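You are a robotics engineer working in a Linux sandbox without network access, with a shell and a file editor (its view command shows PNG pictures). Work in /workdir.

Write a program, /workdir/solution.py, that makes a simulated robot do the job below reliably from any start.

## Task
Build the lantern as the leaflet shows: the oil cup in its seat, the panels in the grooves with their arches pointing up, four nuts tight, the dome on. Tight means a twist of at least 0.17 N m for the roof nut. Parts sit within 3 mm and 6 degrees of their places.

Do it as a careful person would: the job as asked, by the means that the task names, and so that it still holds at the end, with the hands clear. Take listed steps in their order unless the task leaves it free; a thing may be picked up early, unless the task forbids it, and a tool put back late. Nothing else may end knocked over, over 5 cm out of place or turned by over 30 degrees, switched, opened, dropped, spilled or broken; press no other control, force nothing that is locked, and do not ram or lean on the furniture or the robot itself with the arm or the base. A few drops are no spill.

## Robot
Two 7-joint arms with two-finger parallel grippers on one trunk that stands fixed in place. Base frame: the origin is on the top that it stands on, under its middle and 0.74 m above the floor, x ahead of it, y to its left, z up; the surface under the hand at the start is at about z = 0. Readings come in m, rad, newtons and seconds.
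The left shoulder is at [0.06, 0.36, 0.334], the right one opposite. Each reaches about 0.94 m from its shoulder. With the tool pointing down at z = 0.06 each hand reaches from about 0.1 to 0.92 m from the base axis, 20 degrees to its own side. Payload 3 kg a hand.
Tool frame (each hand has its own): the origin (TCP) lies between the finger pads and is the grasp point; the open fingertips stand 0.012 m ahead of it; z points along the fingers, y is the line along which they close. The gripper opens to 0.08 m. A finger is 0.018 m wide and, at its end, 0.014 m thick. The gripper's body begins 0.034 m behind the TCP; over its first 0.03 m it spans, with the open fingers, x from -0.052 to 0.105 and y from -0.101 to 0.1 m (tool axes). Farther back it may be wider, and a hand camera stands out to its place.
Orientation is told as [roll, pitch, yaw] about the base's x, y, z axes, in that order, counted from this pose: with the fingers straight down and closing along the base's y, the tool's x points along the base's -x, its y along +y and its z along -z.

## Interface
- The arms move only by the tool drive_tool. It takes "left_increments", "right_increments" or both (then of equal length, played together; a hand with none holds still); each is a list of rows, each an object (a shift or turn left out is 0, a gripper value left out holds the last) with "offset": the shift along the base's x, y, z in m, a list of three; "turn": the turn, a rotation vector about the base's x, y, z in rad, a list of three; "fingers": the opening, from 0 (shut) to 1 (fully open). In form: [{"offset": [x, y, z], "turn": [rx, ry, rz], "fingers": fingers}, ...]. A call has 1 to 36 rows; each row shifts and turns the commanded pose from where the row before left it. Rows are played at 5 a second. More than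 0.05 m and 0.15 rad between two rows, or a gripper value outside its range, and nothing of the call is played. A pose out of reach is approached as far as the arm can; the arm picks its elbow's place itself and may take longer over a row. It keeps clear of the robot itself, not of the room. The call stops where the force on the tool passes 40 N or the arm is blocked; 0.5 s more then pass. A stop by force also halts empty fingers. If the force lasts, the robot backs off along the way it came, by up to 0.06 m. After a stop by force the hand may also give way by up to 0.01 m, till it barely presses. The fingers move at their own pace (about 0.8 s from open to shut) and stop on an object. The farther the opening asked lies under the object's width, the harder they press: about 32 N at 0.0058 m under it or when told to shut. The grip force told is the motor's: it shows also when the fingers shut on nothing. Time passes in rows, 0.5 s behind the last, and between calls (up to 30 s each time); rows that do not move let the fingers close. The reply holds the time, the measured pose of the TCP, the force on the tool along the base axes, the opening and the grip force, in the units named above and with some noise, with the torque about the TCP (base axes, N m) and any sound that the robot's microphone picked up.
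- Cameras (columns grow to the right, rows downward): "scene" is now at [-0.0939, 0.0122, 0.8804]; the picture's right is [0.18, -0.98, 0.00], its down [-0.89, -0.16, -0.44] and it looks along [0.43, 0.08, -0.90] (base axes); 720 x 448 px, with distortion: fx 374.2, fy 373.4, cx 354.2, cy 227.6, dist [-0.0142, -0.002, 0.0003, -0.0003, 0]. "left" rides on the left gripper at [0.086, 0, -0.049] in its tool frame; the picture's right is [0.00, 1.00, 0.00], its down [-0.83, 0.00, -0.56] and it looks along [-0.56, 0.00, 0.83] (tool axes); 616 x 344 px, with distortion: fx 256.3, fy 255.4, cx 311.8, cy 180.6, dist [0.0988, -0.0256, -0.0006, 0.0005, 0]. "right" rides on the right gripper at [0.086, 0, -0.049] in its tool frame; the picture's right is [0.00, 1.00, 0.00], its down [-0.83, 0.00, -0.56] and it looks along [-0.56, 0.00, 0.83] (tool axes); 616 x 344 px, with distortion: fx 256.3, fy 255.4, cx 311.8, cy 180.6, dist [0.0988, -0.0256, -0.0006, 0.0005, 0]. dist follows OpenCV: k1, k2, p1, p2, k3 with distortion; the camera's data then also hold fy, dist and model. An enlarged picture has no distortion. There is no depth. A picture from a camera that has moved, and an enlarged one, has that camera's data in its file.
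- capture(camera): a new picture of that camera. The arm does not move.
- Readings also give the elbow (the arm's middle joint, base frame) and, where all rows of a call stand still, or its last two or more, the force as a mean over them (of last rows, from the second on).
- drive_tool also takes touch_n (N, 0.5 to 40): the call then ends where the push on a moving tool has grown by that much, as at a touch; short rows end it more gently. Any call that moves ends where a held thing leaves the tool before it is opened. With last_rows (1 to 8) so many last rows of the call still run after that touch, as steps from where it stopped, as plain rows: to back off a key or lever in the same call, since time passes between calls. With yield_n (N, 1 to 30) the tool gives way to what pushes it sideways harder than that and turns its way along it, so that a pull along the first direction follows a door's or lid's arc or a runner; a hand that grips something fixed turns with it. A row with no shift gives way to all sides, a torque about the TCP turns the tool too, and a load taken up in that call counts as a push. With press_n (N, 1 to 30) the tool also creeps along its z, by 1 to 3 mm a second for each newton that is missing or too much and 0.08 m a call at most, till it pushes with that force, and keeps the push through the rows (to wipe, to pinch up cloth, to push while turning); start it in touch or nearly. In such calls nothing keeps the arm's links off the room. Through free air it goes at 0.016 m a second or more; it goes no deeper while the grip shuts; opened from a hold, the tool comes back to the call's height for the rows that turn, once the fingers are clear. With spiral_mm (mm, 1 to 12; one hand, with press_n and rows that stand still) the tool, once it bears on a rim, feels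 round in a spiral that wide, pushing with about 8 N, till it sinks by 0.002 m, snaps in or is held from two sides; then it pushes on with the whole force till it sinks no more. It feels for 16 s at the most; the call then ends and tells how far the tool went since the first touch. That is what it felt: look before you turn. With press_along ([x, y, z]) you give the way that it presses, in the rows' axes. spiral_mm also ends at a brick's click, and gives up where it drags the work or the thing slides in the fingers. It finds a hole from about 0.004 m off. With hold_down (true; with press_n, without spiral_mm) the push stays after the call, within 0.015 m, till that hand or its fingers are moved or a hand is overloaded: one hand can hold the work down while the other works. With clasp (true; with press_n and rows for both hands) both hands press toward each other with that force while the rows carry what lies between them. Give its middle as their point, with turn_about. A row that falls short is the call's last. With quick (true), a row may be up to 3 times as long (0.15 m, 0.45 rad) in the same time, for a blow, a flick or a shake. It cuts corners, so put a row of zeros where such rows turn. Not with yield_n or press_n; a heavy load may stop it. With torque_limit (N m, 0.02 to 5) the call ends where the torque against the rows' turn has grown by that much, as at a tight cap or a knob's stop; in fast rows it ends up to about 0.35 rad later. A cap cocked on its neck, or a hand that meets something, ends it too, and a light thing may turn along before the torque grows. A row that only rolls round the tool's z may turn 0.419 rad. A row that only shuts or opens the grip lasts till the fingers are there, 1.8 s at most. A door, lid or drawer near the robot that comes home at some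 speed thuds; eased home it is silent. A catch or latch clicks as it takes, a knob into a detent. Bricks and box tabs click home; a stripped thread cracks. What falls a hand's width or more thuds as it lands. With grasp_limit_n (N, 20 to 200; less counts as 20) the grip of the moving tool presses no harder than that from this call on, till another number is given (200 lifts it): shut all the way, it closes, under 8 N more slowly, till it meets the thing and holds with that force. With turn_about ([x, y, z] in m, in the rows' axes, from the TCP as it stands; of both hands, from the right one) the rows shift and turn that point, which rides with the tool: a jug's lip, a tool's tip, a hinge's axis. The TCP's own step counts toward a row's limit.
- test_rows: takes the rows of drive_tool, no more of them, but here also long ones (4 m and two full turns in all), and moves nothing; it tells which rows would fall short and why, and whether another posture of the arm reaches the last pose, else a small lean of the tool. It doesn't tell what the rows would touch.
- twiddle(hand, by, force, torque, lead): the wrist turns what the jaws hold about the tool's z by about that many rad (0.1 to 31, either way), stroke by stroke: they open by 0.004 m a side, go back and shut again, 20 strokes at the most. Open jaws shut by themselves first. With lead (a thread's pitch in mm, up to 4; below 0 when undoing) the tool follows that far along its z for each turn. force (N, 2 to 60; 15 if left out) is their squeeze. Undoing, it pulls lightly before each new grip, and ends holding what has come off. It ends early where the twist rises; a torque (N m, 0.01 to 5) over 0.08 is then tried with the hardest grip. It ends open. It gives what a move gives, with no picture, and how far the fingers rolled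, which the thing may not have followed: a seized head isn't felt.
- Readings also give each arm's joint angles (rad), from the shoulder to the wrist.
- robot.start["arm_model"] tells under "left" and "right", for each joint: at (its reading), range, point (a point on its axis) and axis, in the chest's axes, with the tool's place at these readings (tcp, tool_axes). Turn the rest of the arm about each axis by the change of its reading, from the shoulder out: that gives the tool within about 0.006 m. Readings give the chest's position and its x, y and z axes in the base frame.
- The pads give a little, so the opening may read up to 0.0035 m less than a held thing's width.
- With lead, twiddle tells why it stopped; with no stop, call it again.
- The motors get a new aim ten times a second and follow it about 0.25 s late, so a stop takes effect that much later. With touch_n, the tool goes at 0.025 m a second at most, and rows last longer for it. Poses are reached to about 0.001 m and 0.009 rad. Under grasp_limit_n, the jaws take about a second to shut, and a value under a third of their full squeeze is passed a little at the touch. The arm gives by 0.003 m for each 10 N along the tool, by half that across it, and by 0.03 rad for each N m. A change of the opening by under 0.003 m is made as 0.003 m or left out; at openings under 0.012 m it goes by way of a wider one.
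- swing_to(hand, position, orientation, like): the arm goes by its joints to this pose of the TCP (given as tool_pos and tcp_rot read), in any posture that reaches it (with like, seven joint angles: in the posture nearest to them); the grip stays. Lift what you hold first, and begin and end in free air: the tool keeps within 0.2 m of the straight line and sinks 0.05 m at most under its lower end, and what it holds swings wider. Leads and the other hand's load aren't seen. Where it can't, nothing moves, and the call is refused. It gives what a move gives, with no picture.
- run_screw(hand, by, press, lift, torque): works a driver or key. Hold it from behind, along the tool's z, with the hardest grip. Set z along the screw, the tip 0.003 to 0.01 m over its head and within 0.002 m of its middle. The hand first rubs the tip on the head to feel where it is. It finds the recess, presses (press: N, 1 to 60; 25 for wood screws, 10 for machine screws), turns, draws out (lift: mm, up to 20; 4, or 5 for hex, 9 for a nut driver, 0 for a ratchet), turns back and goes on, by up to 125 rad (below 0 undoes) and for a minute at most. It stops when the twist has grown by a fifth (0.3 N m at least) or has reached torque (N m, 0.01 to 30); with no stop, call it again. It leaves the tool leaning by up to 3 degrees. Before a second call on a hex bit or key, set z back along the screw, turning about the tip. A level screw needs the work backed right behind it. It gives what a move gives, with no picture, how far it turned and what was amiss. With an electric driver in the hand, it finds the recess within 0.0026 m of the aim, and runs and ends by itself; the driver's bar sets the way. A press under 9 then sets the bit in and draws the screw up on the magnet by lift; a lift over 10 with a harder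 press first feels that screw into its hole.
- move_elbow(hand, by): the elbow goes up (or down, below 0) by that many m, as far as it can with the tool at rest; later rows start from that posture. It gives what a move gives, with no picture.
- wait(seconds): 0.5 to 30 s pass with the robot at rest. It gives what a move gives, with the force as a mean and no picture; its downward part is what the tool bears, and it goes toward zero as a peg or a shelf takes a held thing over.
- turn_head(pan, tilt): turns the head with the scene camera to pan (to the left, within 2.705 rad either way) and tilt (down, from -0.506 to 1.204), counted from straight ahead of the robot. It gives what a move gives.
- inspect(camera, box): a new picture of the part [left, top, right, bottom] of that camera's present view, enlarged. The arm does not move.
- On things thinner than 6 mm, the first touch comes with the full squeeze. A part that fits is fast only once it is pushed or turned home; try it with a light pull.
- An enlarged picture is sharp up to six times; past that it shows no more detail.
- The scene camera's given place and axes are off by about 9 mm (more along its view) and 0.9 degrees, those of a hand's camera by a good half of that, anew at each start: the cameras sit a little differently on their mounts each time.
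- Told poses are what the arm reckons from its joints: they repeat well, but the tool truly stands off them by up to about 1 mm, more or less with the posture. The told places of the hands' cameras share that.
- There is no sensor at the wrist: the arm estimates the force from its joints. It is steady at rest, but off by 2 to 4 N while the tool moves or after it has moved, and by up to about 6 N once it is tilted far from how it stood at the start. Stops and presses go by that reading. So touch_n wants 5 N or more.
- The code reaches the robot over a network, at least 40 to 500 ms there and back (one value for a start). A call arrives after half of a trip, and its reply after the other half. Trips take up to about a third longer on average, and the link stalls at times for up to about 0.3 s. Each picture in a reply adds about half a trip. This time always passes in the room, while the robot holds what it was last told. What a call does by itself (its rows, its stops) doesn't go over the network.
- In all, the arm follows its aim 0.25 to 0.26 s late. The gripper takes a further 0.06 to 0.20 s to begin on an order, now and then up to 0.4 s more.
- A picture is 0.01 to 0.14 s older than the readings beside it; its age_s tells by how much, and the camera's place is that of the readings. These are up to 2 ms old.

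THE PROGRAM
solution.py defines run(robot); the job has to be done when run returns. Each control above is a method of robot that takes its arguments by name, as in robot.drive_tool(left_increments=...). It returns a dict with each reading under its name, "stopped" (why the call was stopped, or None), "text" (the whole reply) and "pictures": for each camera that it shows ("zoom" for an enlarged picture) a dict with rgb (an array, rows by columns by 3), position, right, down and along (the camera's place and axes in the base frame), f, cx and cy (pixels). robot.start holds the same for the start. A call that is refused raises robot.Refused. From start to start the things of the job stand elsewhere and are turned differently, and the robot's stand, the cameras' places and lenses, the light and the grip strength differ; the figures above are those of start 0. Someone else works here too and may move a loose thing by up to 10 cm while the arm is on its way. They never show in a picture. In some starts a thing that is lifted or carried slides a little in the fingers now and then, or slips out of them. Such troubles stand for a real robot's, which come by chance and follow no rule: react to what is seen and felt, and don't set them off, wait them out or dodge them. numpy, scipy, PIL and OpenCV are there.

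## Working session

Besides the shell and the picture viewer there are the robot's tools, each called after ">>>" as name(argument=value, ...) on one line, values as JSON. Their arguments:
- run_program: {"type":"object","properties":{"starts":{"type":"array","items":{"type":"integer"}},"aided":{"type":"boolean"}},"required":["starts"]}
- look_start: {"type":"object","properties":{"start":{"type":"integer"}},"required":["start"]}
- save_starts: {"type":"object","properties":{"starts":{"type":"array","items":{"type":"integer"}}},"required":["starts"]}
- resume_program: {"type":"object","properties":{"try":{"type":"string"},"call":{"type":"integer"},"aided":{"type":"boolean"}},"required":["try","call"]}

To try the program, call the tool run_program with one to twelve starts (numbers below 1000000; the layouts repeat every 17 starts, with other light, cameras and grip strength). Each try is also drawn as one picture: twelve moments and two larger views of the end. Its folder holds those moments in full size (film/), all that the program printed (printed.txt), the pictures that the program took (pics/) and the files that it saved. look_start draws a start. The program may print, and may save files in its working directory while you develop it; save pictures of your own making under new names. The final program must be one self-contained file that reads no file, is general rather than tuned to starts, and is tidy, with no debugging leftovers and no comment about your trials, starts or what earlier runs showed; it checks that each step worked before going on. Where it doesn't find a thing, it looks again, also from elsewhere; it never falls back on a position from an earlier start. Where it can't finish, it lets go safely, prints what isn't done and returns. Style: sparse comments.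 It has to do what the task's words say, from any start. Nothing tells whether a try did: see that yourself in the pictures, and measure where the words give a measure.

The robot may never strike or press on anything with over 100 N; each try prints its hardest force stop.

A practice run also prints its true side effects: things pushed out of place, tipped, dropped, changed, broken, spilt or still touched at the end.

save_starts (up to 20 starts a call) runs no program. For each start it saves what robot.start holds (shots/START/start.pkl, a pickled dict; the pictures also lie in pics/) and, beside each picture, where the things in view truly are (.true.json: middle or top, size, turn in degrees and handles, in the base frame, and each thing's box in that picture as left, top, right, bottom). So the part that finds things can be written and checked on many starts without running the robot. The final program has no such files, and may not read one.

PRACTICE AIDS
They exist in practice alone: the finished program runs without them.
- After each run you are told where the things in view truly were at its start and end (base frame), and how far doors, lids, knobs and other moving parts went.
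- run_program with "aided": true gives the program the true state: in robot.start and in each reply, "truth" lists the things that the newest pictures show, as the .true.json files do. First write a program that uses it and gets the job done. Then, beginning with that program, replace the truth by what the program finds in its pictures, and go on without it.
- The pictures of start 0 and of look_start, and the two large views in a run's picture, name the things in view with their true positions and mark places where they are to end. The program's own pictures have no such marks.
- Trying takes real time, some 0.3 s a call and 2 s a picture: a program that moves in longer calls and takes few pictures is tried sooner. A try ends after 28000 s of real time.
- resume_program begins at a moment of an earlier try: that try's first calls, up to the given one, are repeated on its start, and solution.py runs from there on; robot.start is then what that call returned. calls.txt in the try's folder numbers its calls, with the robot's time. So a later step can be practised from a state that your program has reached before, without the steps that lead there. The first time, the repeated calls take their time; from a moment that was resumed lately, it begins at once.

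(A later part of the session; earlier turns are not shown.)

```bash
cd /workdir && cat src/f_job.py
```

```text
# ---------------------------------------------------------------- handling

STEEPEST = 58 * DEG
STROKE = 0.835
MIDDLE = np.array([0.38, 0])
FROM_ABOVE = 0, -12, 12, -24, 24, -36, 36, 46, 55
FROM_BESIDE = [sign * lean for lean in (44, 62, 78, 93, 108, 124, 138) for sign in (1, -1)]
EDGEWAYS = [spin(z=90 * DEG), spin(z=-90 * DEG)]
# How far a part may have slid down or aside between the pads, and how much better it then has to fit.
SLIDES = (0, 0, 0), (0.003, 0, 0.055), (0.011, 0, 0.12), (0.019, 0, 0.12), (0, 0.003, 0.08)
Plan = namedtuple('Plan', 'cost seat arm pinch grasp posture', defaults=[np.inf, 0] + [None] * 4)


class Pinch:
    """A way to take a part, in mm and degrees.

    The pads close at a height over its foot, with the tool leaning from its axis and drawn back; the hand
    lifts it by hover, and has to let go when it is still short of its seat.
    """

    def __init__(self, height, width, opening, hover, leans, spins=turns(24), back=0, short=0, thin=False):
        self.width, self.opening = width * MM, opening * MM
        self.hover, self.back, self.short = hover * MM, back * MM, short * MM
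        self.clearance, self.bite = (0.3 * MM, -0.5 * MM) if thin else (2.5 * MM, 4 * MM)
        self.poses = np.array([yaw @ shift(z=up * MM) @ spin(y=lean * DEG) @ FINGERS_DOWN @ shift(z=-self.back)
                               for up, lean in np.broadcast(height, leans) for yaw in spins])
        self.tips = MM * np.array([(x, side * y, 12) for x in (-9, 9) for side in (-1, 1)
                                   for y in (width / 2, opening / 2 + 12)])

    def grasps(self, pose, boxes):
        """Tool poses in the part's frame, raised till the fingertips clear what is under them, and their costs."""
        tools = pose @ self.poses
        tips = placed(tools, self.tips)
        lift = np.maximum(height(tips, boxes) + self.clearance - tips[..., 2], 0).max(1)
        depth = np.abs(tools[:, 2, :3]) @ [0.009, 0, 0.012 - self.back]
        tools[:, 2, 3] += lift
        fair = (tilt_of(tools) < STEEPEST) & (lift < depth - self.bite)
        return inv(pose) @ tools[fair], (1.2 * tilt_of(tools) + 5 * np.abs(tools[:, 2, 1]))[fair]

    def descents(self, goals, sweep=0.):
        """Key poses of the way down to each goal, from the goal up."""
        twists = [goals @ spin(z=angle) for angle in (-sweep, sweep) if sweep]
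        return np.stack(twists + [shift(z=self.hover * part) @ goals for part in (0, 0.25, 0.6, 1)], 1)


# The pinches that a part can be mounted with, and further ones to move it with.
# A panel slides the last of its way by itself: held down there, it would lever the posts over.
MOUNTING = {'cup': [Pinch(25, 39.5, 60, 80, FROM_ABOVE), Pinch(19, 38, 56, 80, FROM_BESIDE)],
            'post': [Pinch(91, 14, 28, 135, FROM_ABOVE, turns(4)), Pinch(91, 14, 28, 90, (44, -44, 54, -54), turns(4))],
            'panel': [Pinch(83, 2, 20, 105, (0, -12, 12, -24, 24, -36, 36, 48), turns(2), short=35),
                      Pinch(72, 74, 80, 90, (44, -44, 54, -54), EDGEWAYS, short=51, thin=True)],
            'roof': [Pinch((20.5, 22, 22, 23, 23, 23), 54, 74, 80, (0, -12, 12, -24, 24, 36))],
            'nut': [Pinch(16.5, 25, 40, 70, [0])],
            'dome': [Pinch(66, 15, 36, 70, FROM_ABOVE), Pinch(23, 57, 76, 80, FROM_BESIDE)]}
MOVING = {**MOUNTING,
          'post': MOUNTING['post'] + [Pinch(at, 14, 26, 70, FROM_BESIDE[2:-2], turns(4)) for at in (57, 25, 91)],
          'panel': [Pinch(at, 74, 80, 70, (48, -48, 62, -62, 118, -118, 132, -132), EDGEWAYS, thin=True)
                    for at in (45, 18, 74)],
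          'nut': [Pinch(16.5, 25, 40, 70, FROM_ABOVE), Pinch(14.5, 25, 38, 70, FROM_BESIDE, back=6)]}
ANYHOW = Pinch(0, 0, 48, 60, FROM_ABOVE)
SHUT = Pinch(0, 0, 0, 70, (0, -20, 20, -40, 40),
             [yaw @ spin(x=roll * DEG) for yaw in turns(24) for roll in (0, -20, 20)], back=12)
BY_STUD = Pinch(121, 6, 40, 70, [0])
RING = Pinch((26.2, 27.8, 27.8), 31, 44, 70, (0, -12, 12), [SAME, spin(z=np.pi)])


class Handler:
    """Takes parts, carries them and puts them on the table."""

    def __init__(self, robot):
        self.cell, self.base = Cell(robot), Thing('base')
        self.reserved, self.laid = [], None
        self.unsure, self.parted = set(), set()

    def hand_of(self, thing):
        return thing.holder if thing.holder in self.cell.arms else None

    def loose(self):
        return [thing for thing in self.cell.standing() if thing.holder is None and thing.kind in MOVING]

    def vacancies(self, part):
        """The places on the base that are left for a part, as seats, and how far the hand turns there.

        A post that no hand brings in the right way round may go in otherwise and be turned afterwards.
        """
        spins = SPINS['post'] if part.kind == 'post' and part.holder is not self.base else [SAME]
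        options = [(place @ turn, 3 * bool(k)) for k, turn in enumerate(spins)
                   for place in vacant(PLACES[part.kind], self.base, part)]
        return ([place for place, _ in options], [(self.base.pose @ place, cost) for place, cost in options],
                STROKE * (part.kind == 'nut'))

    def placings(self, arm, thing, pinch, grasps, seats, sweep=0.):
        """Cost and hovering posture for each grasp at each seat."""
        goals = np.array([shift(z=pinch.short * seat[2, 2]) @ seat @ grasp for grasp in grasps for seat, _ in seats])
        _, first, index = np.unique(goals.reshape(-1, 16).round(4) + 0., axis=0, return_index=True, return_inverse=True)
        goals, index = goals[first], index.ravel()
        outward = goals[:, :2, 3] - self.base.pose[:2, 3]
        facing = np.sum(unit(goals[:, :2, 0]) * unit(outward), 1)
        fair = np.abs(facing) > 0.97 if sweep else tilt_of(goals) < STEEPEST
        costs, postures = np.full(len(goals), np.inf), np.zeros((len(goals), 7))
        costs[fair], postures[fair] = arm.rate(pinch.descents(goals[fair], sweep), pinch.opening, [thing])
        costs += 1.2 * tilt_of(goals) + 0.2 * (abs(norm(outward, axis=1) - 0.05) < 0.03) * (1 - facing)
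        return (costs[index].reshape(len(grasps), -1) + [cost for _, cost in seats],
                postures[index].reshape(len(grasps), -1, 7))

    def blind(self, arm, thing, tools):
        """Whether something stands between the camera and a thing when the hand is just over these poses."""
        eyes = (shift(z=0.03) @ tools @ arm.eye)[:, :3, 3]
        sight = np.linspace(eyes, cloud([thing]).mean(0), 30)[:-5]
        return distance(sight, self.cell.boxes((thing.holder or thing).family())).min(0) < 0.003

    def choose(self, thing, pinches, seats, sweep=0., limit=np.inf):
        """The cheapest plan to take a thing to one of the seats."""
        best, boxes = Plan(limit), self.cell.boxes([thing])
        for rank, pinch in enumerate(pinches):
            origin = shift(*cloud([thing]).mean(0)) if pinch is ANYHOW else thing.pose
            grasps, extra = pinch.grasps(origin, boxes)
            grasps, extra = inv(thing.pose) @ origin @ grasps, extra + 0.5 * rank
            fair = tilt_of(np.array([seat for seat, _ in seats])[:, None] @ grasps).min(0) < STEEPEST
            for arm in self.cell.arms:
                chosen = np.flatnonzero(fair & (extra < best.cost))
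                costs, postures = arm.rate(pinch.descents(thing.pose @ grasps[chosen]), pinch.opening, [thing])
                costs += extra[chosen] + 0.2 * (np.abs(arm.joints - REST)[:6].max() < 0.1)
                costs += 1.5 * self.blind(arm, thing, thing.pose @ grasps[chosen])
                cheap = [k for k in np.argsort(costs) if costs[k] < best.cost][:max(5, 300 // len(seats))]
                if cheap:
                    later = self.placings(arm, thing, pinch, grasps[chosen[cheap]], seats, sweep)[0]
                    costs = costs[cheap, None] + later
                    if costs.min() < best.cost:
                        k, seat = np.unravel_index(costs.argmin(), costs.shape)
                        best = Plan(costs.min(), seat, arm, pinch, grasps[chosen[cheap[k]]], postures[cheap[k]])
        return best

    def free_spots(self, thing, count):
        """Roomy places in the middle part of the table, each with a cost."""
        cell = self.cell
        spots = np.stack(np.meshgrid(np.arange(0.22, cell.far - 0.12, 0.02), np.arange(-0.44, 0.45, 0.02), 0), -1)
        spots = spots.reshape(-1, 3)
        boxes = cell.boxes(thing.family()) + self.reserved
        boxes.append((self.base.pose, LANTERN))
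        points = apply(LYING[thing.kind] if thing.kind in MARKS else SAME, thing.shape.points)
        room = distance(spots, boxes) - max(norm(points[:, :2], axis=1).max(), 0.018)
        tall = distance(spots + [0, 0, 0.09], [box for box in boxes if box[1][4] > 0.06])
        feet = distance(spots, cell.columns)
        costs = (20 * np.maximum(0.06 - room, 0) + 8 * np.maximum(0.17 - tall, 0) + 8 * np.maximum(0.25 - feet, 0)
                 + norm(spots[:, :2] - MIDDLE, axis=1) + 0.5 * norm(spots[:, :2] - thing.pose[:2, 3], axis=1))
        costs[(room < 0.008) | (spots[:, 1] < cell.right + 0.1)] = np.inf
        chosen = []
        while len(chosen) < count and np.isfinite(costs.min()):
            chosen.append((shift(*spots[costs.argmin()]), costs.min()))
            costs[norm(spots - chosen[-1][0][:3, 3], axis=1) < 0.07] = np.inf
        if not chosen:
            raise Trouble('there is no free place on the table')
        return chosen

    def table_seats(self, thing, attitude, count=4):
        return [(spot @ yaw @ attitude, cost) for spot, cost in self.free_spots(thing, count) for yaw in turns(12)]

    def mislay(self, thing):
        thing.attach(None, thing.pose)
        for things in (self.cell.things, self.cell.missing):
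            things += [thing] * (thing not in things)
        self.unsure.add(thing)
        self.laid = None

    def lose(self, thing, why):
        self.mislay(thing)
        raise Trouble(why)

    def locate(self, arm, view, thing, spread):
        """Measures a thing on the table, as far as the view shows it; if it has gone, it counts as missing."""
        points, before = cloud(thing.family()), thing.pose
        others = [other for other in self.cell.standing() if other not in thing.family()]
        if np.mean(view.shows(view.project(points)) & ~view.hidden(points, others)) < 0.2:
            return
        spins, rise = not (upright(thing) and thing.kind in ROUND), 0.002 * (not upright(thing))
        axes, tried = shift(*cloud([thing]).mean(0)), []
        for play in (0.002, spread):
            thing.move(before)
            support = view.fit(thing, axes, [play, play, rise, 0, 0, spins * play * 12], self.cell.known())
            tried.append((support + 2 * play, thing.pose))
        support, pose = max(tried, key=lambda entry: entry[0])
        thing.move(shift(z=before[2, 3] - pose[2, 3]) @ pose)
        shown = view.outline(thing.family()) & ~view.outline(view.fingers + arm.load)
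        table = view.masks()[1][shown].mean() if shown.any() else 1
        if support < 0.25 or table > (0.45 if thing.kind == 'panel' else 0.3):
            thing.move(before)
            arm.barred += [arm.pose] * (thing.kind in RACKED)
            self.lose(thing, f'the {thing.kind} is not where it was')

    def refine(self, view, thing):
        """Measures a part within the play that its holder leaves it."""
        lean = 0.02 if thing.holder is self.base else 0.1
        play = {'post': [0.001, 0.001, 0, 0.015, 0.015, 0.1], 'panel': [0.002, 0.001, 0, lean, 0.005, 0.02],
                'roof': [0.002, 0.002, 0, 0, 0, 0.02]}.get(thing.kind, [0.002, 0.002, 0, 0, 0, 0])
        return view.fit(thing, thing.pose, play, self.cell.known())

    def holds(self, arm):
        return abs(arm.opening - arm.width) < min(0.003, 0.6 * arm.width)

    def check_hold(self, arm, thing):
        if not self.holds(arm):
            raise Trouble(f'the {thing.kind} has slipped in the fingers')

    def measure_held(self, arm, view, thing, slides=SLIDES):
        """Measures how a part lies between the pads; a slide is believed only if it fits clearly better."""
        self.check_hold(arm, thing)
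        if thing.kind in MARKS:
            thing.attach(arm, squared(thing.place))
        before, known, tried = thing.pose, self.cell.known(), []
        play = [0.0002, 0.0006, 0, 0.008, 0.015, 0.01] if thing.kind in MARKS else [0.001, 0.0006, 0, 0.003, 0.003, 0]
        level = frame(arm.pose[:3, 3], [np.cross(arm.pose[:3, 1], [0, 0, 1]), arm.pose[:3, 1], [0, 0, 1]])
        swivel = 0.14 * (thing.kind == 'post' and thing in self.unsure)
        for drop, aside, doubt in slides:
            thing.move(shift(z=-drop) @ before)
            if thing.kind in ROUND:
                support = view.fit(thing, level, [0.0003 + aside, 0.0006, 0.004 * (not aside), 0, 0, 0], known)
            else:
                if doubt:
                    view.fit(thing, level, [aside, 0, 0.004 * (not aside), 0, swivel, 0], known)
                support = view.fit(thing, arm.pose, play, known)
            # Most edges of a post or panel look the same after it has slid down.
            doubt /= 4 if drop and thing.kind in MARKS else 1
            tried.append((support - doubt - 4 * swivel * norm(gap(before, thing.pose)[1]), thing.pose))
        support, pose = max(tried, key=lambda entry: entry[0])
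        thing.move(pose if support > 0.25 else before)
        if support <= 0.25:
            raise Trouble(f'the {thing.kind} cannot be made out in the fingers')

    def over(self, thing, goal):
        """The pose from which the open fingers come straight down round a thing."""
        way = unit([0, 0, 1] - goal[2, 1] * goal[:3, 1])
        return shift(*way * np.clip(cloud([thing])[:, 2].max() - goal[2, 3] + 0.022, 0.015, 0.06)) @ goal

    def hover(self, thing, plan):
        """Brings the open hand over a thing."""
        arm, root, planned = plan.arm, thing.holder or thing, thing.pose
        self.cell.other(arm).park()
        arm.travel(plan.posture)
        self.locate(arm, arm.look(cloud(root.family()), 0.02), root, 0.014)
        if norm(gap(planned, thing.pose)[0]) > 0.01:
            raise Trouble(f'the {thing.kind} stands off the place that was planned for')
        arm.go(self.over(thing, thing.pose @ plan.grasp), opening=plan.pinch.opening)

    def approach(self, thing, plan):
        """Brings the open hand over a thing and measures it from close by."""
        arm, root = plan.arm, thing.holder or thing
        self.hover(thing, plan)
        view = arm.look(cloud([thing]))
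        if root is thing:
            self.locate(arm, view, thing, 0.004)
            if thing.kind in MARKS and not upright(thing) and turn_right_way([view], thing, self.cell.known()):
                thing.move(lying(thing, LYING[thing.kind]))
                raise Trouble(f'the {thing.kind} lies the other way round than was planned for')
        elif self.refine(view, thing) < (0.3 if thing in self.unsure or root is self.base else 0.5):
            self.lose(thing, f'the {thing.kind} is not in its place in the {root.kind}')
        if thing.kind == 'post' and upright(thing):
            self.unsure.discard(thing)
            if find_grooves(view, thing):
                raise Trouble('the post has its grooves on other sides than was planned for')

    def reach(self, thing, plan):
        arm, goal = plan.arm, thing.pose @ plan.grasp
        arm.go(shift(*0.7 * gap(goal, self.over(thing, goal))[0]) @ goal)
        deeper = 0.003 * (plan.pinch.bite < 0)
        if arm.go(shift(z=-deeper) @ goal, step=0.004, touch=7) and gap(goal, arm.pose)[0][2] > 0.002:
            arm.barred.append(goal)
            raise Trouble(f'the hand met something on its way down to the {thing.kind}')

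    def take(self, thing, plan):
        arm, pinch = plan.arm, plan.pinch
        self.reach(thing, plan)
        arm.grip(0)
        if arm.opening < 0.001 or pinch.width and abs(arm.opening - pinch.width) > 0.003:
            arm.grip(pinch.opening)
            arm.barred.append(arm.pose)
            raise Trouble(f'the fingers did not close well on the {thing.kind}')
        askew, socketed = gap(inv(plan.grasp), inv(arm.pose) @ thing.pose)[0], thing.holder and thing.kind in MARKS
        thing.attach(arm, shift(askew[0], 0, askew[2]) @ inv(plan.grasp))
        arm.pinch, arm.width, arm.patience = pinch, arm.opening, 3
        if socketed:
            # A part that leans in its socket would jam and take its holder along.
            pivot = shift(*(thing.pose @ shift(z=0.007))[:3, 3])
            arm.go(pivot @ spin(*np.cross(thing.pose[:3, 2], [0, 0, 1])) @ inv(pivot) @ arm.pose, step=0.003)
        arm.drive([{'offset': [0, 0, 0.002]}] * 2)
        arm.rise(0.016, step=0.005)
        arm.rise(pinch.hover - 0.02, step=0.03)
        self.check_hold(arm, thing)

    def carry(self, arm, thing, seats, sweep=0.):
        """Brings the held thing over the best of the seats and tells which that is."""
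        costs, postures = self.placings(arm, thing, arm.pinch, [inv(thing.place)], seats, sweep)
        if not np.isfinite(costs.min()):
            raise Trouble(f'the {thing.kind} cannot be brought to its place as it is held')
        arm.travel(postures[0, costs.argmin()])
        return int(costs.argmin())

    def release(self, arm, thing, holder, place):
        arm.grip(arm.pinch.opening)
        thing.attach(holder, place)
        arm.rise(0.03, step=0.01)
        arm.rise(0.04)

    def set_down(self, arm, thing, seats, rest=None):
        """Puts the held thing on the table. Without a rest pose that it comes to, it has to be looked for."""
        seat = seats[self.carry(arm, thing, seats)][0]
        arm.go(shift(z=0.03) @ seat @ inv(thing.place))
        if rest is not None:
            self.measure_held(arm, arm.look(cloud([thing]), 0.015), thing)
        arm.go(shift(z=-0.004) @ seat @ inv(thing.place), step=0.002, touch=5)
        self.cell.things += [thing] * (thing not in self.cell.things)
        if rest is None:
            self.mislay(thing)
            self.release(arm, thing, None, thing.pose)
        else:
            self.release(arm, thing, None, levelled(thing.pose, rest))
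            self.laid = None if upright(thing) else thing
            self.locate(arm, arm.look(cloud([thing]), 0.02), thing, 0.008)

    def put_away(self, arm, thing):
        """Puts a held thing on the table as it is, or with the hand straightened."""
        straight = spin(*unit(np.cross(arm.pose[:3, 2], [0, 0, -1])) * tilt_of(arm.pose))
        options = [(thing.pose, 0, 0), (straight @ thing.pose, 0.003, 1.5), (straight @ thing.pose, 0.015, 3)]
        seats = [(seat, cost + extra) for pose, up, extra in options
                 for seat, cost in self.table_seats(thing, shift(z=up) @ grounded(thing.kind, pose), 14)]
        self.set_down(arm, thing, seats)

    def shift_to(self, thing, pinches, seats, rest, limit):
        """Moves a thing to one of these places on the table; False if no arm can at less than this cost."""
        plan = self.choose(thing, pinches, seats, limit=limit)
        if plan.arm:
            self.approach(thing, plan)
            self.take(thing, plan)
            self.set_down(plan.arm, thing, seats, rest)
        return bool(plan.arm)

    def stand_up(self, thing, limit):
        """Sets a part upright in a roomy place; a lying one with the hand tilted one way, then the other."""
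        leans = (0,) if upright(thing) or thing.kind != 'nut' else (8, 16)
        stances = {lean: shift(z=8.6 * MM * np.sin(lean * DEG)) @ spin(y=lean * DEG) for lean in leans}
        seats = [(seat, cost + lean / 15) for lean in leans for seat, cost in self.table_seats(thing, stances[lean])]
        return self.shift_to(thing, MOVING[thing.kind], seats, SAME, limit)

    def lay_down(self, thing, limit):
        """Lays a part in a roomy place, turned so that a tilted hand can take it on from there."""
        rest, pinch = LYING[thing.kind], (MOVING if thing.kind in ROUND else MOUNTING)[thing.kind][-1]
        grasps = pinch.grasps(rest, [])[0]
        grasps = grasps[(tilt_of(grasps) < STEEPEST) & (np.abs((rest @ grasps)[:, 2, 1]) < 0.01)]
        seats, later = self.table_seats(thing, rest, 6), np.inf
        for arm in self.cell.arms:
            costs = self.placings(arm, thing, pinch, grasps, seats)[0]
            if thing.kind == 'panel':
                costs += 0.3 * self.placings(arm, thing, pinch, grasps, *self.vacancies(thing)[1:])[0].min(1)[:, None]
            later = np.minimum(later, costs.min(0))
        seats = [(seat, cost) for (seat, _), cost in zip(seats, later) if np.isfinite(cost)]
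        return bool(seats) and self.shift_to(thing, MOVING[thing.kind], seats, rest, limit)

    def fetch(self, thing, limit):
        """Takes a part any way round and puts it in a roomy place."""
        return self.shift_to(thing, [ANYHOW], self.table_seats(thing, grounded(thing.kind, thing.pose)), None, limit)

    def make_room(self, thing):
        """Moves a loose part to a better place or attitude; False if no hand gets at it."""
        return not thing.holder and any(
            thing.kind != 'panel' and self.stand_up(thing, limit)
            or thing.kind in LYING and not upright(thing) and thing is not self.laid and self.lay_down(thing, limit)
            or thing.kind == 'nut' and self.fetch(thing, limit) for limit in (5.3, np.inf))

    def open_ways(self, thing):
        """Short shifts over the table that nothing bars to a thing, those to the most room first."""
        balls, ways = placed(thing.pose, filling(thing)), np.insert(0.06 * circle(16), 2, 0, 1)
        tracks = balls + np.linspace(0, ways, 7, axis=1)[:, :, None]
        room = distance(tracks, self.cell.boxes([thing]) + self.cell.columns).min(2)
        ends = tracks[:, -1].mean(1)
        costs = norm(ends[:, :2] - MIDDLE, axis=1) - 3 * np.minimum(room[:, -1], 0.08) + RANDOM.uniform(0, 0.1, 16)
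        fair = (room.min(1) > min(room[0, 0] - 0.003, 0.02)) & (ends[:, 1] > self.cell.right + 0.06)
        return [ways[k] for k in np.argsort(costs) if fair[k]]

    def rake(self, thing):
        """Pushes a loose part toward open ground with the shut fingers, or draws it with their tips on top of it."""
        balls, body = filling(thing), hand_balls(0)[8:]
        spots, low = placed(thing.pose, balls), cloud([thing])[:, 2].min()
        top = max(spots, key=lambda spot: spot[2] - 2 * norm((spot - spots.mean(0))[:2])) + [0, 0, balls[0, 3]]
        for way, behind in product(self.open_ways(thing), (True, False)[int(top[2] - low < 0.012):]):
            back = behind * (0.025 - ((cloud([thing]) - top) @ unit(way)).min())
            tools = shift(*top - back * unit(way) - [0, 0, behind * (top[2] - low - 0.008)]) @ SHUT.poses
            way = way + back * unit(way) / 2
            paths = np.stack([shift(*way * part + [0, 0, up * (top[2] - low + 0.04)]) @ tools
                              for part, up in ((1, 1), (1, 0), (0.5, 0), (0, 0), (0, 1))], 1)
            clear = (distance(placed(tools, body), thing.boxes()) - body[:, 3]).min(1) > 0.003
            for arm in self.cell.arms:
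                costs, postures = arm.rate(paths, 0, [thing])
                costs += np.where(clear, 2 * tilt_of(tools), np.inf)
                if np.isfinite(costs.min()):
                    self.cell.other(arm).park()
                    arm.travel(postures[costs.argmin()])
                    arm.go(shift(z=0.02) @ tools[costs.argmin()], opening=0)
                    self.mislay(thing)
                    arm.go(shift(z=-0.003 if behind else -0.015) @ tools[costs.argmin()], step=0.002, touch=6)
                    push = {'touch_n': 15} if behind else {'press_n': 6, 'press_along': [0, 0, -1]}
                    arm.drive([{'offset': (way / 20).tolist()}] * 20, **push)
                    return True
        return False

    def clear_round(self, thing):
        """Moves a loose neighbour away from a thing; False if there is none left that a hand gets at."""
        for other in sorted(self.loose(), key=lambda other: norm(gap(thing.pose, other.pose)[0])):
            near = distance(cloud([thing]), other.boxes()).min() < 0.03 + 1.5 * cloud([other])[:, 2].max()
            if near and other is not thing and (thing, other) not in self.parted and self.make_room(other):
                self.parted.add((thing, other))
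                return True
        return False
```

```bash
cd /workdir && cat src/g_job.py
```

```text
# ---------------------------------------------------------------- the job

EASY = 2.5
# How high over its seat a part first meets the lantern.
ENTRY = {'cup': 0.005, 'post': 0.011, 'panel': 0.092, 'roof': 0.012, 'nut': 0.009, 'dome': 0.007}
# How far over its seat it may be let go.
HOME = {'cup': 0.003, 'post': 0.005, 'panel': 0.02, 'roof': 0.005, 'nut': 0.0076, 'dome': 0.004}


class Job(Handler):
    def __init__(self, robot):
        super().__init__(robot)
        self.racks = [Thing('post rack'), Thing('panel rack')]
        self.parts = [Thing('cup'), *self.racks[0].load, *self.racks[1].load, Thing('roof'),
                      *[Thing('nut') for _ in range(4)], Thing('dome')]
        self.done, self.slack, self.leaning, self.panels_checked = set(), set(), set(), False

    def mounted(self, kind):
        return [part for part in self.base.load if part.kind == kind]

    def settled(self, part):
        doubted = part in self.slack | self.leaning or part.kind == 'post' and part in self.unsure
        if doubted or part.holder is not self.base:
            return False
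        ways, angles = gap(part.place, np.array(PLACES[part.kind]))
        return np.any(np.all(np.abs(ways) < [0.007, 0.007, 0.003], 1) & (norm(angles, axis=1) < 0.5))

    # ------------------------------------------------------------ making ready

    def rehearse(self, site, rated, ignored=()):
        """Thinks the build through with the base at a site; tells the sum of the costs that rated gives the parts."""
        saved, missing = [(thing, thing.holder, thing.place) for thing in [self.base, *self.parts]], self.cell.missing
        self.cell.missing = [*missing, *ignored]
        self.base.attach(None, site)
        total = 0.
        for part in self.parts:
            if part.holder is not self.base and np.isfinite(total):
                places, *goal = self.vacancies(part)
                plan = rated(part, *goal)
                total += plan.cost
                part.attach(self.base, places[plan.seat])
        for thing, holder, place in saved:
            thing.attach(holder, place)
        self.cell.missing = missing
        return total

    def effort(self, part, seats, sweep):
        """What a part costs at its best seat; a loose one could be moved first, so its own place doesn't count."""
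        pinch = MOUNTING[part.kind][0]
        if part.holder in self.racks:
            return self.choose(part, MOUNTING[part.kind][:-1], seats, sweep)
        grasps = pinch.poses[::24 if part.kind in ROUND else 1]
        costs = np.min([self.placings(arm, part, pinch, grasps, seats, sweep)[0] for arm in self.cell.arms], (0, 1))
        return Plan(costs.min(), costs.argmin())

    def pull(self, way):
        """The cheapest plan to pull the base this way by its ring, and the loose parts that lie in its track."""
        base, loose, best = self.base, self.loose(), Plan()
        track = placed(np.array([shift(*way * part) @ base.pose for part in np.linspace(0, 1, 15)]), filling(base))
        room = distance(track, self.cell.boxes([base, *loose]) + self.cell.columns).min(1)
        tools = shift(*base.pose[:3, 3]) @ spin(z=heading(way) + np.pi / 2) @ RING.poses
        paths = np.stack([shift(*way * part + [0, 0, up * RING.hover]) @ tools
                          for part, up in ((1, 1), (1, 0), (0.5, 0), (0, 0), (0, 1))], 1)
        for arm in self.cell.arms if room.min() > min(room[0] - 0.002, 0.02) else ():
            costs, postures = arm.rate(paths, RING.opening, [base, *loose])
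            costs += 1.2 * tilt_of(tools)
            if costs.min() < best.cost:
                best = Plan(costs.min(), 0, arm, RING, inv(base.pose) @ tools[costs.argmin()], postures[costs.argmin()])
        return best, [part for part in loose if distance(track, part.boxes()).min() < 0.02
                      or best.arm and distance(placed(paths[:, 1:4], hand_balls(0.04)), part.boxes()).min() < 0.02]

    def site_base(self):
        """Pulls the base toward the middle of the table if there is no room to work where it stands."""
        base, options = self.base, []
        if np.isfinite(self.rehearse(base.pose, self.effort, self.loose())):
            return
        inward = heading(MIDDLE - base.pose[:2, 3])
        for length, angle in product((0.07, 0.13, 0.2, 0.28), (-60, -30, 0, 30, 60)):
            way = length * spin(z=inward + angle * DEG)[:3, 0]
            plan, blockers = self.pull(way)
            if plan.arm and (length < 0.2 or len(options) < 3):
                cost = self.rehearse(shift(*way) @ base.pose, self.effort, self.loose())
                print('site', way, cost, plan.cost, len(blockers))  # dev
                if np.isfinite(cost):
                    options.append((cost + plan.cost + 3 * len(blockers) + 10 * length, way, plan, blockers))
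        for _, way, plan, blockers in sorted(options, key=lambda option: option[0]):
            self.reserved = [(shift(*way * part) @ base.pose, LANTERN) for part in np.linspace(0, 1, 6)]
            if all(self.make_room(part) for part in blockers):
                self.drag(plan, way)
                break
        self.reserved = []

    def drag(self, plan, way):
        arm, base = plan.arm, self.base
        self.approach(base, plan)
        self.reach(base, plan)
        arm.grip(RING.width)
        arm.go(shift(*way) @ arm.pose, step=0.008)
        arm.pinch = RING
        self.release(arm, base, None, shift(*way) @ base.pose)
        self.locate(arm, arm.look(cloud([base]), 0.02), base, 0.014)

    def prepare(self, part):
        """Stands a nut up, and moves a part that the lantern would hem in; False if no hand gets at it yet."""
        def rated(other, *goal):
            return self.choose(part, MOUNTING[part.kind], *goal) if other is part else Plan(0)

        return upright(part) and self.rehearse(self.base.pose, rated) < EASY or self.make_room(part) and upright(part)

    def make_ready(self):
        self.persist(self.site_base)
        waiting = [part for part in self.loose() if part.kind != 'cup']
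        for _ in range(3):
            waiting = [part for part in waiting if not self.persist(self.prepare, part)]

    # ------------------------------------------------------------ mounting

    def guides(self, part, place):
        """The mounted parts that a part goes into or onto."""
        if part.kind in ('nut', 'dome'):
            return self.mounted('roof')
        posts = sorted(self.mounted('post'), key=lambda post: norm((post.place - place)[:2, 3]))
        return posts[:{'panel': 2, 'roof': 4}.get(part.kind, 0)]

    def seat(self, part, place):
        """Where a part belongs, going by its guides."""
        pose, guides = self.base.pose @ place, self.guides(part, place)
        if part.kind == 'panel':
            a, b = (min(apply(post.pose, GROOVE_TOPS), key=lambda top: norm(top - pose[:3, 3])) for post in guides)
            return shift(*(a + b)[:2] / 2, pose[2, 3]) @ spin(z=heading((b - a) * np.sign((b - a) @ pose[:3, 0])))
        if part.kind == 'roof':
            pose[:2, 3] = np.mean([(post.pose @ shift(z=0.115))[:2, 3] for post in guides], 0)
        elif guides:
            roof = guides[0]
            pose = roof.pose @ inv(min(PLACES['roof'], key=lambda ideal: norm(ideal - roof.place))) @ place
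        return pose

    def sight(self, arm, part, place):
        """Measures the held part and its seat, first in a wide picture, then in a close one."""
        view = arm.look(cloud(self.base.family() + [part]))
        self.measure_held(arm, view, part)
        self.locate(arm, view, self.base, 0.006)
        seat, points = self.seat(part, place), cloud([part])
        points = points[points[:, 2] < points[:, 2].min() + 0.05]
        view = arm.look(np.vstack([points, seat[:3, 3] + [0, 0, ENTRY[part.kind]]]), 0.025)
        self.measure_held(arm, view, part, SLIDES[:1])
        if not self.mounted('roof'):
            view.fit(self.base, seat, [0.002, 0.002, 0, 0, 0, 0.005], self.cell.known())
        if part.kind != 'roof':
            for guide in self.guides(part, place):
                self.refine(view, guide)

    def twist(self, arm, nut, angle, **options):
        arm.drive([{'turn': [0, 0, angle / 12]}] * 12, turn_about=gap(arm.pose, nut.pose)[0].tolist(), **options)

    def feel(self, arm):
        arm.drive([{}] * 3, press_n=8, press_along=[0, 0, -1], spiral_mm=4)

    def insert(self, arm, part, place):
        """Lowers the held part into its seat, or starts a nut on its stud; on a rim it feels for the way in."""
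        short = arm.pinch.short
        entry = ENTRY[part.kind] - short

        def aim(height):
            return shift(z=short + height) @ self.seat(part, place) @ inv(part.place)

        def left():
            return gap(aim(0), arm.pose)[0][2]

        view = arm.look(cloud(self.base.family() + [part]))
        self.measure_held(arm, view, part)
        self.locate(arm, view, self.base, 0.012)
        arm.go(aim(entry + 0.03), step=0.03)
        for _ in range(3):
            arm.go(aim(entry + 0.012), step=0.004, touch=10)
            self.sight(arm, part, place)
            for height in (0.008, 0.005, 0.002):
                if arm.go(aim(entry + height), touch=10):
                    break
            if part.kind == 'nut':
                arm.go(aim(0.004), step=0.002, touch=6)
                self.twist(arm, part, -2 * STROKE, press_n=5, press_along=[0, 0, -1])
            elif part.kind == 'panel':
                if arm.go(aim(entry - 0.008), step=0.002, touch=6):
                    self.feel(arm)
                if 0 < left() < entry - 0.004:
                    arm.go(aim(0), step=0.005, touch=8)
            elif arm.go(aim(-0.004), step=0.002, touch=6) and left() > HOME[part.kind] - 0.0005:
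                print(part.kind, 'left', (gap(aim(0), arm.pose)[0] / MM).round(1), arm.reading('contact_force'))  # dev
                self.feel(arm)
                print(part.kind, 'felt', (gap(aim(0), arm.pose)[0] / MM).round(1), arm.reading('contact_force'))  # dev
            print(part.kind, 'left', (gap(aim(0), arm.pose)[0] / MM).round(1), arm.reading('contact_force'))  # dev
            self.check_hold(arm, part)
            if left() < HOME[part.kind]:
                return
            if part.kind == 'nut':
                self.twist(arm, part, 2 * STROKE)
            if not self.withdraw(arm, entry + 0.012 - left()):
                return
        if part.kind == 'roof':
            self.doubt_posts()
        raise Trouble(f'the {part.kind} does not go into its place')

    def withdraw(self, arm, height):
        """Lifts a hand; False if what it holds is fast."""
        arm.rise(0.002)
        return not arm.rise(max(height - 0.002, 0.002), step=0.003, touch=12)

    def screw(self, arm, nut, place):
        """Runs a nut that has just been started down in quick strokes, then twists it till the wrist feels it tight."""
        end = shift(*nut.pose[:2, 3], place[2, 3] + 0.0195) @ spin(z=heading(-arm.pose[:3, 0])) @ FINGERS_DOWN
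        forth = [{'fingers': 0}] + [{'turn': [0, 0, -STROKE / 2]}] * 4
        back = [{'fingers': 0.39}] + [{'turn': [0, 0, STROKE / 2]}] * 4
        started = nut.holder is arm
        arm.grip(0.031)
        nut.attach(self.base, place)
        self.slack.add(nut)
        arm.go(end)
        for _ in range(6 * started):
            if arm.drive((back + forth) * 3) or arm.opening < 0.02:
                break
        # A weak grip slips before the higher twist is reached.
        if self.tighten(arm, end, 0.19, 24) and (self.tighten(arm, end, 0.27, 3) or self.tighten(arm, end, 0.19, 2)):
            self.slack.remove(nut)

    def tighten(self, arm, end, torque, rounds):
        for _ in range(rounds):
            arm.grip(0.031)
            arm.go(end @ spin(z=-2 * STROKE))
            reply = self.cell.call('twiddle', hand=arm.name, by=2 * STROKE, lead=1, torque=torque, force=40)
            stopped = reply['stopped']
            print('twiddle', stopped)  # dev
            if stopped and ('twist' in stopped or 'nothing' in stopped):
                return 'twist' in stopped
        return False

    def corner_plan(self, part, pinch):
        """The cheapest plan to reach down to a mounted post or nut with room to turn the hand both ways."""
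        seats, plans = [(part.pose @ yaw, 0) for yaw in turns(24)], []
        for arm in self.cell.arms:
            costs, postures = self.placings(arm, part, pinch, pinch.poses[:1], seats, STROKE)
            plans.append(Plan(costs.min(), 0, arm, pinch, pinch.poses[costs.argmin()], postures[0, costs.argmin()]))
        plan = min(plans, key=lambda plan: plan.cost)
        if np.isinf(plan.cost):
            raise Trouble(f'no hand reaches the {part.kind} on the lantern')
        return plan

    def return_to(self, nut):
        """Brings an open hand down round a nut that is on its stud, and tells which hand that is."""
        plan = self.corner_plan(nut, MOUNTING['nut'][0])
        self.approach(nut, plan)
        self.reach(nut, plan)
        plan.arm.pinch = plan.pinch
        plan.arm.go(plan.arm.pose @ spin(z=STROKE))
        return plan.arm

    def plumb(self, post):
        """The pose of a mounted post if it stood straight."""
        places = [place @ turn for place in PLACES['post'] for turn in SPINS['post']]
        return self.base.pose @ min(places, key=lambda place: norm(place - post.place))

    def stance(self, view, post):
        """How well a view shows a mounted post, and whether it leans so far that it will not right itself."""
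        before, seat, supports = post.pose, self.plumb(post), []
        for play in (0.015, 0.1):
            post.move(seat)
            supports.append(view.fit(post, seat, [0.001, 0.001, 0, play, play, 0.07], self.cell.known()))
        far = post.pose[2, 2] < np.cos(2 * DEG)
        post.move(before)
        return max(supports), far and supports[1] > max(supports[0] + 0.1, 0.55)

    def check_posts(self, views):
        """Notes mounted posts that have been knocked askew or out."""
        for post in [] if self.mounted('roof') else self.mounted('post'):
            support, leans = np.max([self.stance(view, post) for view in views], 0)
            if leans:
                self.doubt_posts()
            elif 0 < support < 0.45 and post not in self.unsure:
                self.doubt_posts()
                self.mislay(post)

    def doubt_posts(self):
        self.leaning = set(self.mounted('post'))
        self.done -= self.leaning
        self.panels_checked = False

    def straighten(self, post):
        """Sets a post upright by closing the fingers on its stud from two sides, once no stray panel wedges it."""
        for panel in self.loose():
            if panel.kind == 'panel' and upright(panel) and norm(gap(post.pose, panel.pose)[0]) < 0.06:
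                return self.mount(panel)
        post.move(self.plumb(post))
        plan = self.corner_plan(post, BY_STUD)
        arm = plan.arm
        self.hover(post, plan)
        self.reach(post, plan)
        for angle in (-45, 45, -45):
            arm.go(post.pose @ plan.grasp @ spin(z=angle * DEG))
            arm.grip(0)
            caught = abs(arm.opening - BY_STUD.width) < 0.002
            arm.grip(BY_STUD.opening)
        arm.rise(0.06, step=0.02)
        if not caught:
            self.lose(post, 'the fingers did not close well on the stud')
        self.leaning.remove(post)

    def check_panels(self):
        """Looks at the panels from several sides while they can still be put right."""
        supports = {panel: [] for panel in self.mounted('panel')}
        for view in self.cell.look_round(self.base.pose[:3, 3]):
            view.fit(self.base, self.base.pose, [0.006, 0.006, 0, 0, 0, 0.07], self.cell.known())
            for panel in supports:
                before = panel.pose
                if abs(apply(inv(before), view.pose[:3, 3])[1]) > 0.03:
                    supports[panel].append(self.refine(view, panel))
                    panel.move(before)
        print('panels', [np.round(s, 2) for s in supports.values()])  # dev
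        self.panels_checked = True
        for panel in supports:
            if max(supports[panel], default=1) < 0.6:
                self.done.remove(panel)
                self.mislay(panel)

    def verify(self, arm, part):
        """Looks whether a part that was let go sits in its place, or has stuck on its way down."""
        view = arm.look(cloud(self.base.family()), 0.015)
        self.locate(arm, view, self.base, 0.012)
        seat = part.pose
        tried = [(self.refine(view, part), part.pose)]
        for height in np.arange(0.007, 0.01 + arm.pinch.short, 0.008):
            part.move(shift(z=height) @ seat)
            tried.append((view.fit(part, seat, [0.0003, 0.0003, 0.004, 0, 0, 0], self.cell.known()) - 0.1, part.pose))
        support, pose = max(tried, key=lambda entry: entry[0])
        part.move(pose)
        self.check_posts([view])
        if support < (0.55 if part.kind == 'panel' else 0.3):
            self.lose(part, f'the {part.kind} is not seen in its place')

    def mount(self, part):
        """One step toward having a part in its place."""
        places, seats, sweep = self.vacancies(part)
        self.panels_checked &= part.kind != 'panel'
        if part.kind == 'nut' and part.holder is self.base:
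            arm, place = self.return_to(part), min(places, key=lambda place: norm((place - part.place)[:3, 3]))
        else:
            if not self.hand_of(part):
                plan = self.choose(part, MOUNTING[part.kind], seats, sweep)
                if not plan.arm:
                    return self.free(part)
                self.approach(part, plan)
                if self.settled(part):
                    return
                self.take(part, plan)
            arm = part.holder
            place = places[self.carry(arm, part, seats, sweep)]
            self.insert(arm, part, place @ spin(z=sweep))
        if part.kind == 'nut':
            self.screw(arm, part, place)
        self.release(arm, part, self.base, inv(self.base.pose) @ self.seat(part, place))
        self.verify(arm, part)

    def free(self, part):
        """Moves a part that no hand can mount from where it is, or else what is in its way."""
        if not (self.make_room(part) or self.clear_round(part) or not part.holder and self.rake(part)):
            raise Trouble(f'no hand can bring the {part.kind} to its place')

    # ------------------------------------------------------------ putting things right

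    def berths(self, part):
        """Holders and places that a part may have come to sit in."""
        berths = [(rack, slot) for rack in self.racks if RACKED[rack.kind][0] == part.kind
                  for slot in vacant(RACKED[rack.kind][1], rack, part)]
        if all(other.holder is self.base or other.kind == part.kind for other in self.parts[:self.parts.index(part)]):
            places = {(*place[:2, 3].round(3),): place for place in self.vacancies(part)[0]}
            berths += [(self.base, place) for place in places.values()]
        return berths

    def review(self, views):
        """Corrects the places of the things that these views show, in case they were knocked."""
        for thing, view in product(self.cell.standing(), views):
            if thing.holder is None and view.shows(view.project(cloud(thing.family()))).mean() > 0.7:
                before, turn = thing.pose, 0.15 * (not upright(thing) or thing.kind not in ROUND)
                still = view.fit(thing, before, [0.001, 0.001, 0, 0, 0, 0], self.cell.known())
                axes = shift(*cloud([thing]).mean(0))
                if view.fit(thing, axes, [0.014, 0.014, 0, 0, 0, turn], self.cell.known()) < max(still + 0.1, 0.4):
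                    thing.move(before)

    def dock(self, part):
        """Gives a part to the holder that it is seen to sit in; False if there is none."""
        flips = MARKS[part.kind][1] if part.kind in MARKS else [SAME]
        for (holder, place), flip in product(self.berths(part), flips):
            seat, racked = holder.pose @ place, holder in self.racks
            poses = [part.pose @ flip @ turn for turn in SPINS[part.kind]]
            pose = max(poses, key=lambda pose: pose[:3, 0] @ seat[:3, 0])
            way, turn = gap(SAME, inv(seat) @ pose)
            proud = np.clip(way[2], 0, 0.007) * (part.kind == 'nut')
            play = 0.005 if racked else [0.009, 0.003, 0.005] if part.kind == 'panel' else 0.003
            if norm((way - [0, 0, proud]) / play) < 1 and norm(turn) < (0.33 if racked else 0.14):
                self.cell.things.remove(part)
                part.attach(holder, inv(holder.pose) @ pose if racked else shift(z=proud) @ place)
                if part.kind == 'nut':
                    self.slack.add(part)
                # The jolt that has tipped one post in its rack may have tipped them all.
                if part.kind == 'post' and racked and norm(turn[:2]) > 0.08:
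                    for other in set(holder.load) - self.unsure:
                        self.mislay(other)
                return True
        return False

    def seek(self, part):
        """Finds a part that has fallen or has been moved."""
        cell, best = self.cell, (0.45, None, None)
        for spot in cell.clues(part):
            views = cell.look_round(spot)
            if not views:
                continue
            self.review(views)
            self.check_posts(views)
            search = Search(views, part, cell.known())
            seats = [holder.pose @ place for holder, place in self.berths(part)]
            seats = [seat for seat in seats if norm(seat[:2, 3] - spot[:2]) < 0.1]
            poses = [(shift(z=up) @ seat, 0.001, 1.3) for seat in seats for up in (0, 0.006)[:1 + (part.kind == 'nut')]]
            poses += [(search.likeliest(seat @ LEANS), 0.002, 1.2) for seat in seats if part.kind in MARKS]
            twins = [apply(other.pose, search.middle) for other in cell.known() if other.kind == part.kind]
            for pose, play, trust in poses + [(pose, 0.002, 1) for pose in search.candidates(spot, cell.boxes())]:
                merit = trust * search.merit(pose, play)
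                if merit > best[0] and all(norm(apply(part.pose, search.middle) - twin) > 0.012 for twin in twins):
                    best = merit, part.pose, search
            if best[0] > 0.65:
                break
        _, pose, search = best
        if search is None:
            raise Trouble(f'the {part.kind} is nowhere to be seen')
        part.move(pose)
        points = apply(pose, search.points + search.middle)
        sunk = height(points, cell.boxes()) - points[:, 2]
        cell.missing.remove(part)
        if not self.dock(part):
            if part.kind in MARKS:
                turn_right_way(search.views, part, cell.known())
            rest = resting(part)
            part.move(shift(z=sunk[sunk < 0.006].max(initial=0)) @ part.pose if rest is None else rest)

    def lift_clear(self, arm):
        """Raises a hand with its part, or without it if that is gone or fast."""
        low = arm.pose[2, 3] < 0.2
        for thing in list(arm.load):
            arm.grip(0)
            if arm.opening < 0.001 or low and not self.withdraw(arm, 0.02):
                self.mislay(thing)
        if not arm.load and arm.reading('grasp_force') > 5:
            arm.grip(arm.opening + 0.008)
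        if low:
            arm.rise(min(0.1, 0.22 - arm.pose[2, 3]), step=0.02)
        if not arm.load:
            arm.grip(0.08)

    def recover(self, keep):
        """Lifts the hands clear, puts down what they should not keep, and finds what is missing."""
        cell = self.cell
        for arm in cell.arms:
            self.lift_clear(arm)
            arm.patience -= 1
            for thing in list(arm.load):
                if thing is not keep or arm.patience < 0 or not self.holds(arm):
                    self.put_away(arm, thing)
        if not set(cell.missing) <= set(self.parts):
            cell.find()
        while cell.missing:
            if cell.missing[0] not in self.parts:
                raise Trouble(f'the {cell.missing[0].kind} is nowhere to be seen')
            self.seek(cell.missing[0])

    def persist(self, action, *arguments):
        """Tries an action till it meets no trouble, putting things right in between."""
        for attempt in range(12):
            try:
                if attempt or self.cell.missing:
                    self.recover(self.due() if action == self.advance else None)
                return action(*arguments)
            except Trouble as trouble:
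                print('trouble:', trouble)
        raise Trouble('too many troubles in one step')

    def due(self):
        """The first part, in the leaflet's order, that is not done."""
        return next((part for part in self.parts if part not in self.done), None)

    def advance(self):
        part = self.due()
        if self.settled(part):
            self.done.add(part)
        elif part in self.leaning and part.holder is self.base:
            self.straighten(part)
        elif part.kind == 'roof' and not self.panels_checked:
            self.check_panels()
        else:
            self.mount(part)

    def build(self):
        steps = dict.fromkeys(self.parts, 0)
        while self.due():
            steps[self.due()] += 1
            if steps[self.due()] > 14:
                raise Trouble(f'the {self.due().kind} could not be mounted')
            self.persist(self.advance)

    def leave(self):
        """Puts down what the hands hold and takes them away."""
        self.cell.missing = []
        for arm in self.cell.arms:
            try:
                self.lift_clear(arm)
                for thing in list(arm.load):
                    self.put_away(arm, thing)
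                arm.park()
            except Trouble as trouble:
                print(f'the {arm.name} hand stays where it is:', trouble)


def run(robot):
    job = Job(robot)
    try:
        job.cell.survey([job.base, *job.racks, *[part for part in job.parts if not part.holder]])
        job.make_ready()
        job.build()
    except Trouble as trouble:
        print('not finished:', trouble)
    job.leave()
    for part in job.parts:
        if not job.settled(part):
            loose = part.kind == 'nut' and part.holder is job.base
            print(f'not done: a {part.kind} is not', 'tight' if loose else 'in its place')
```

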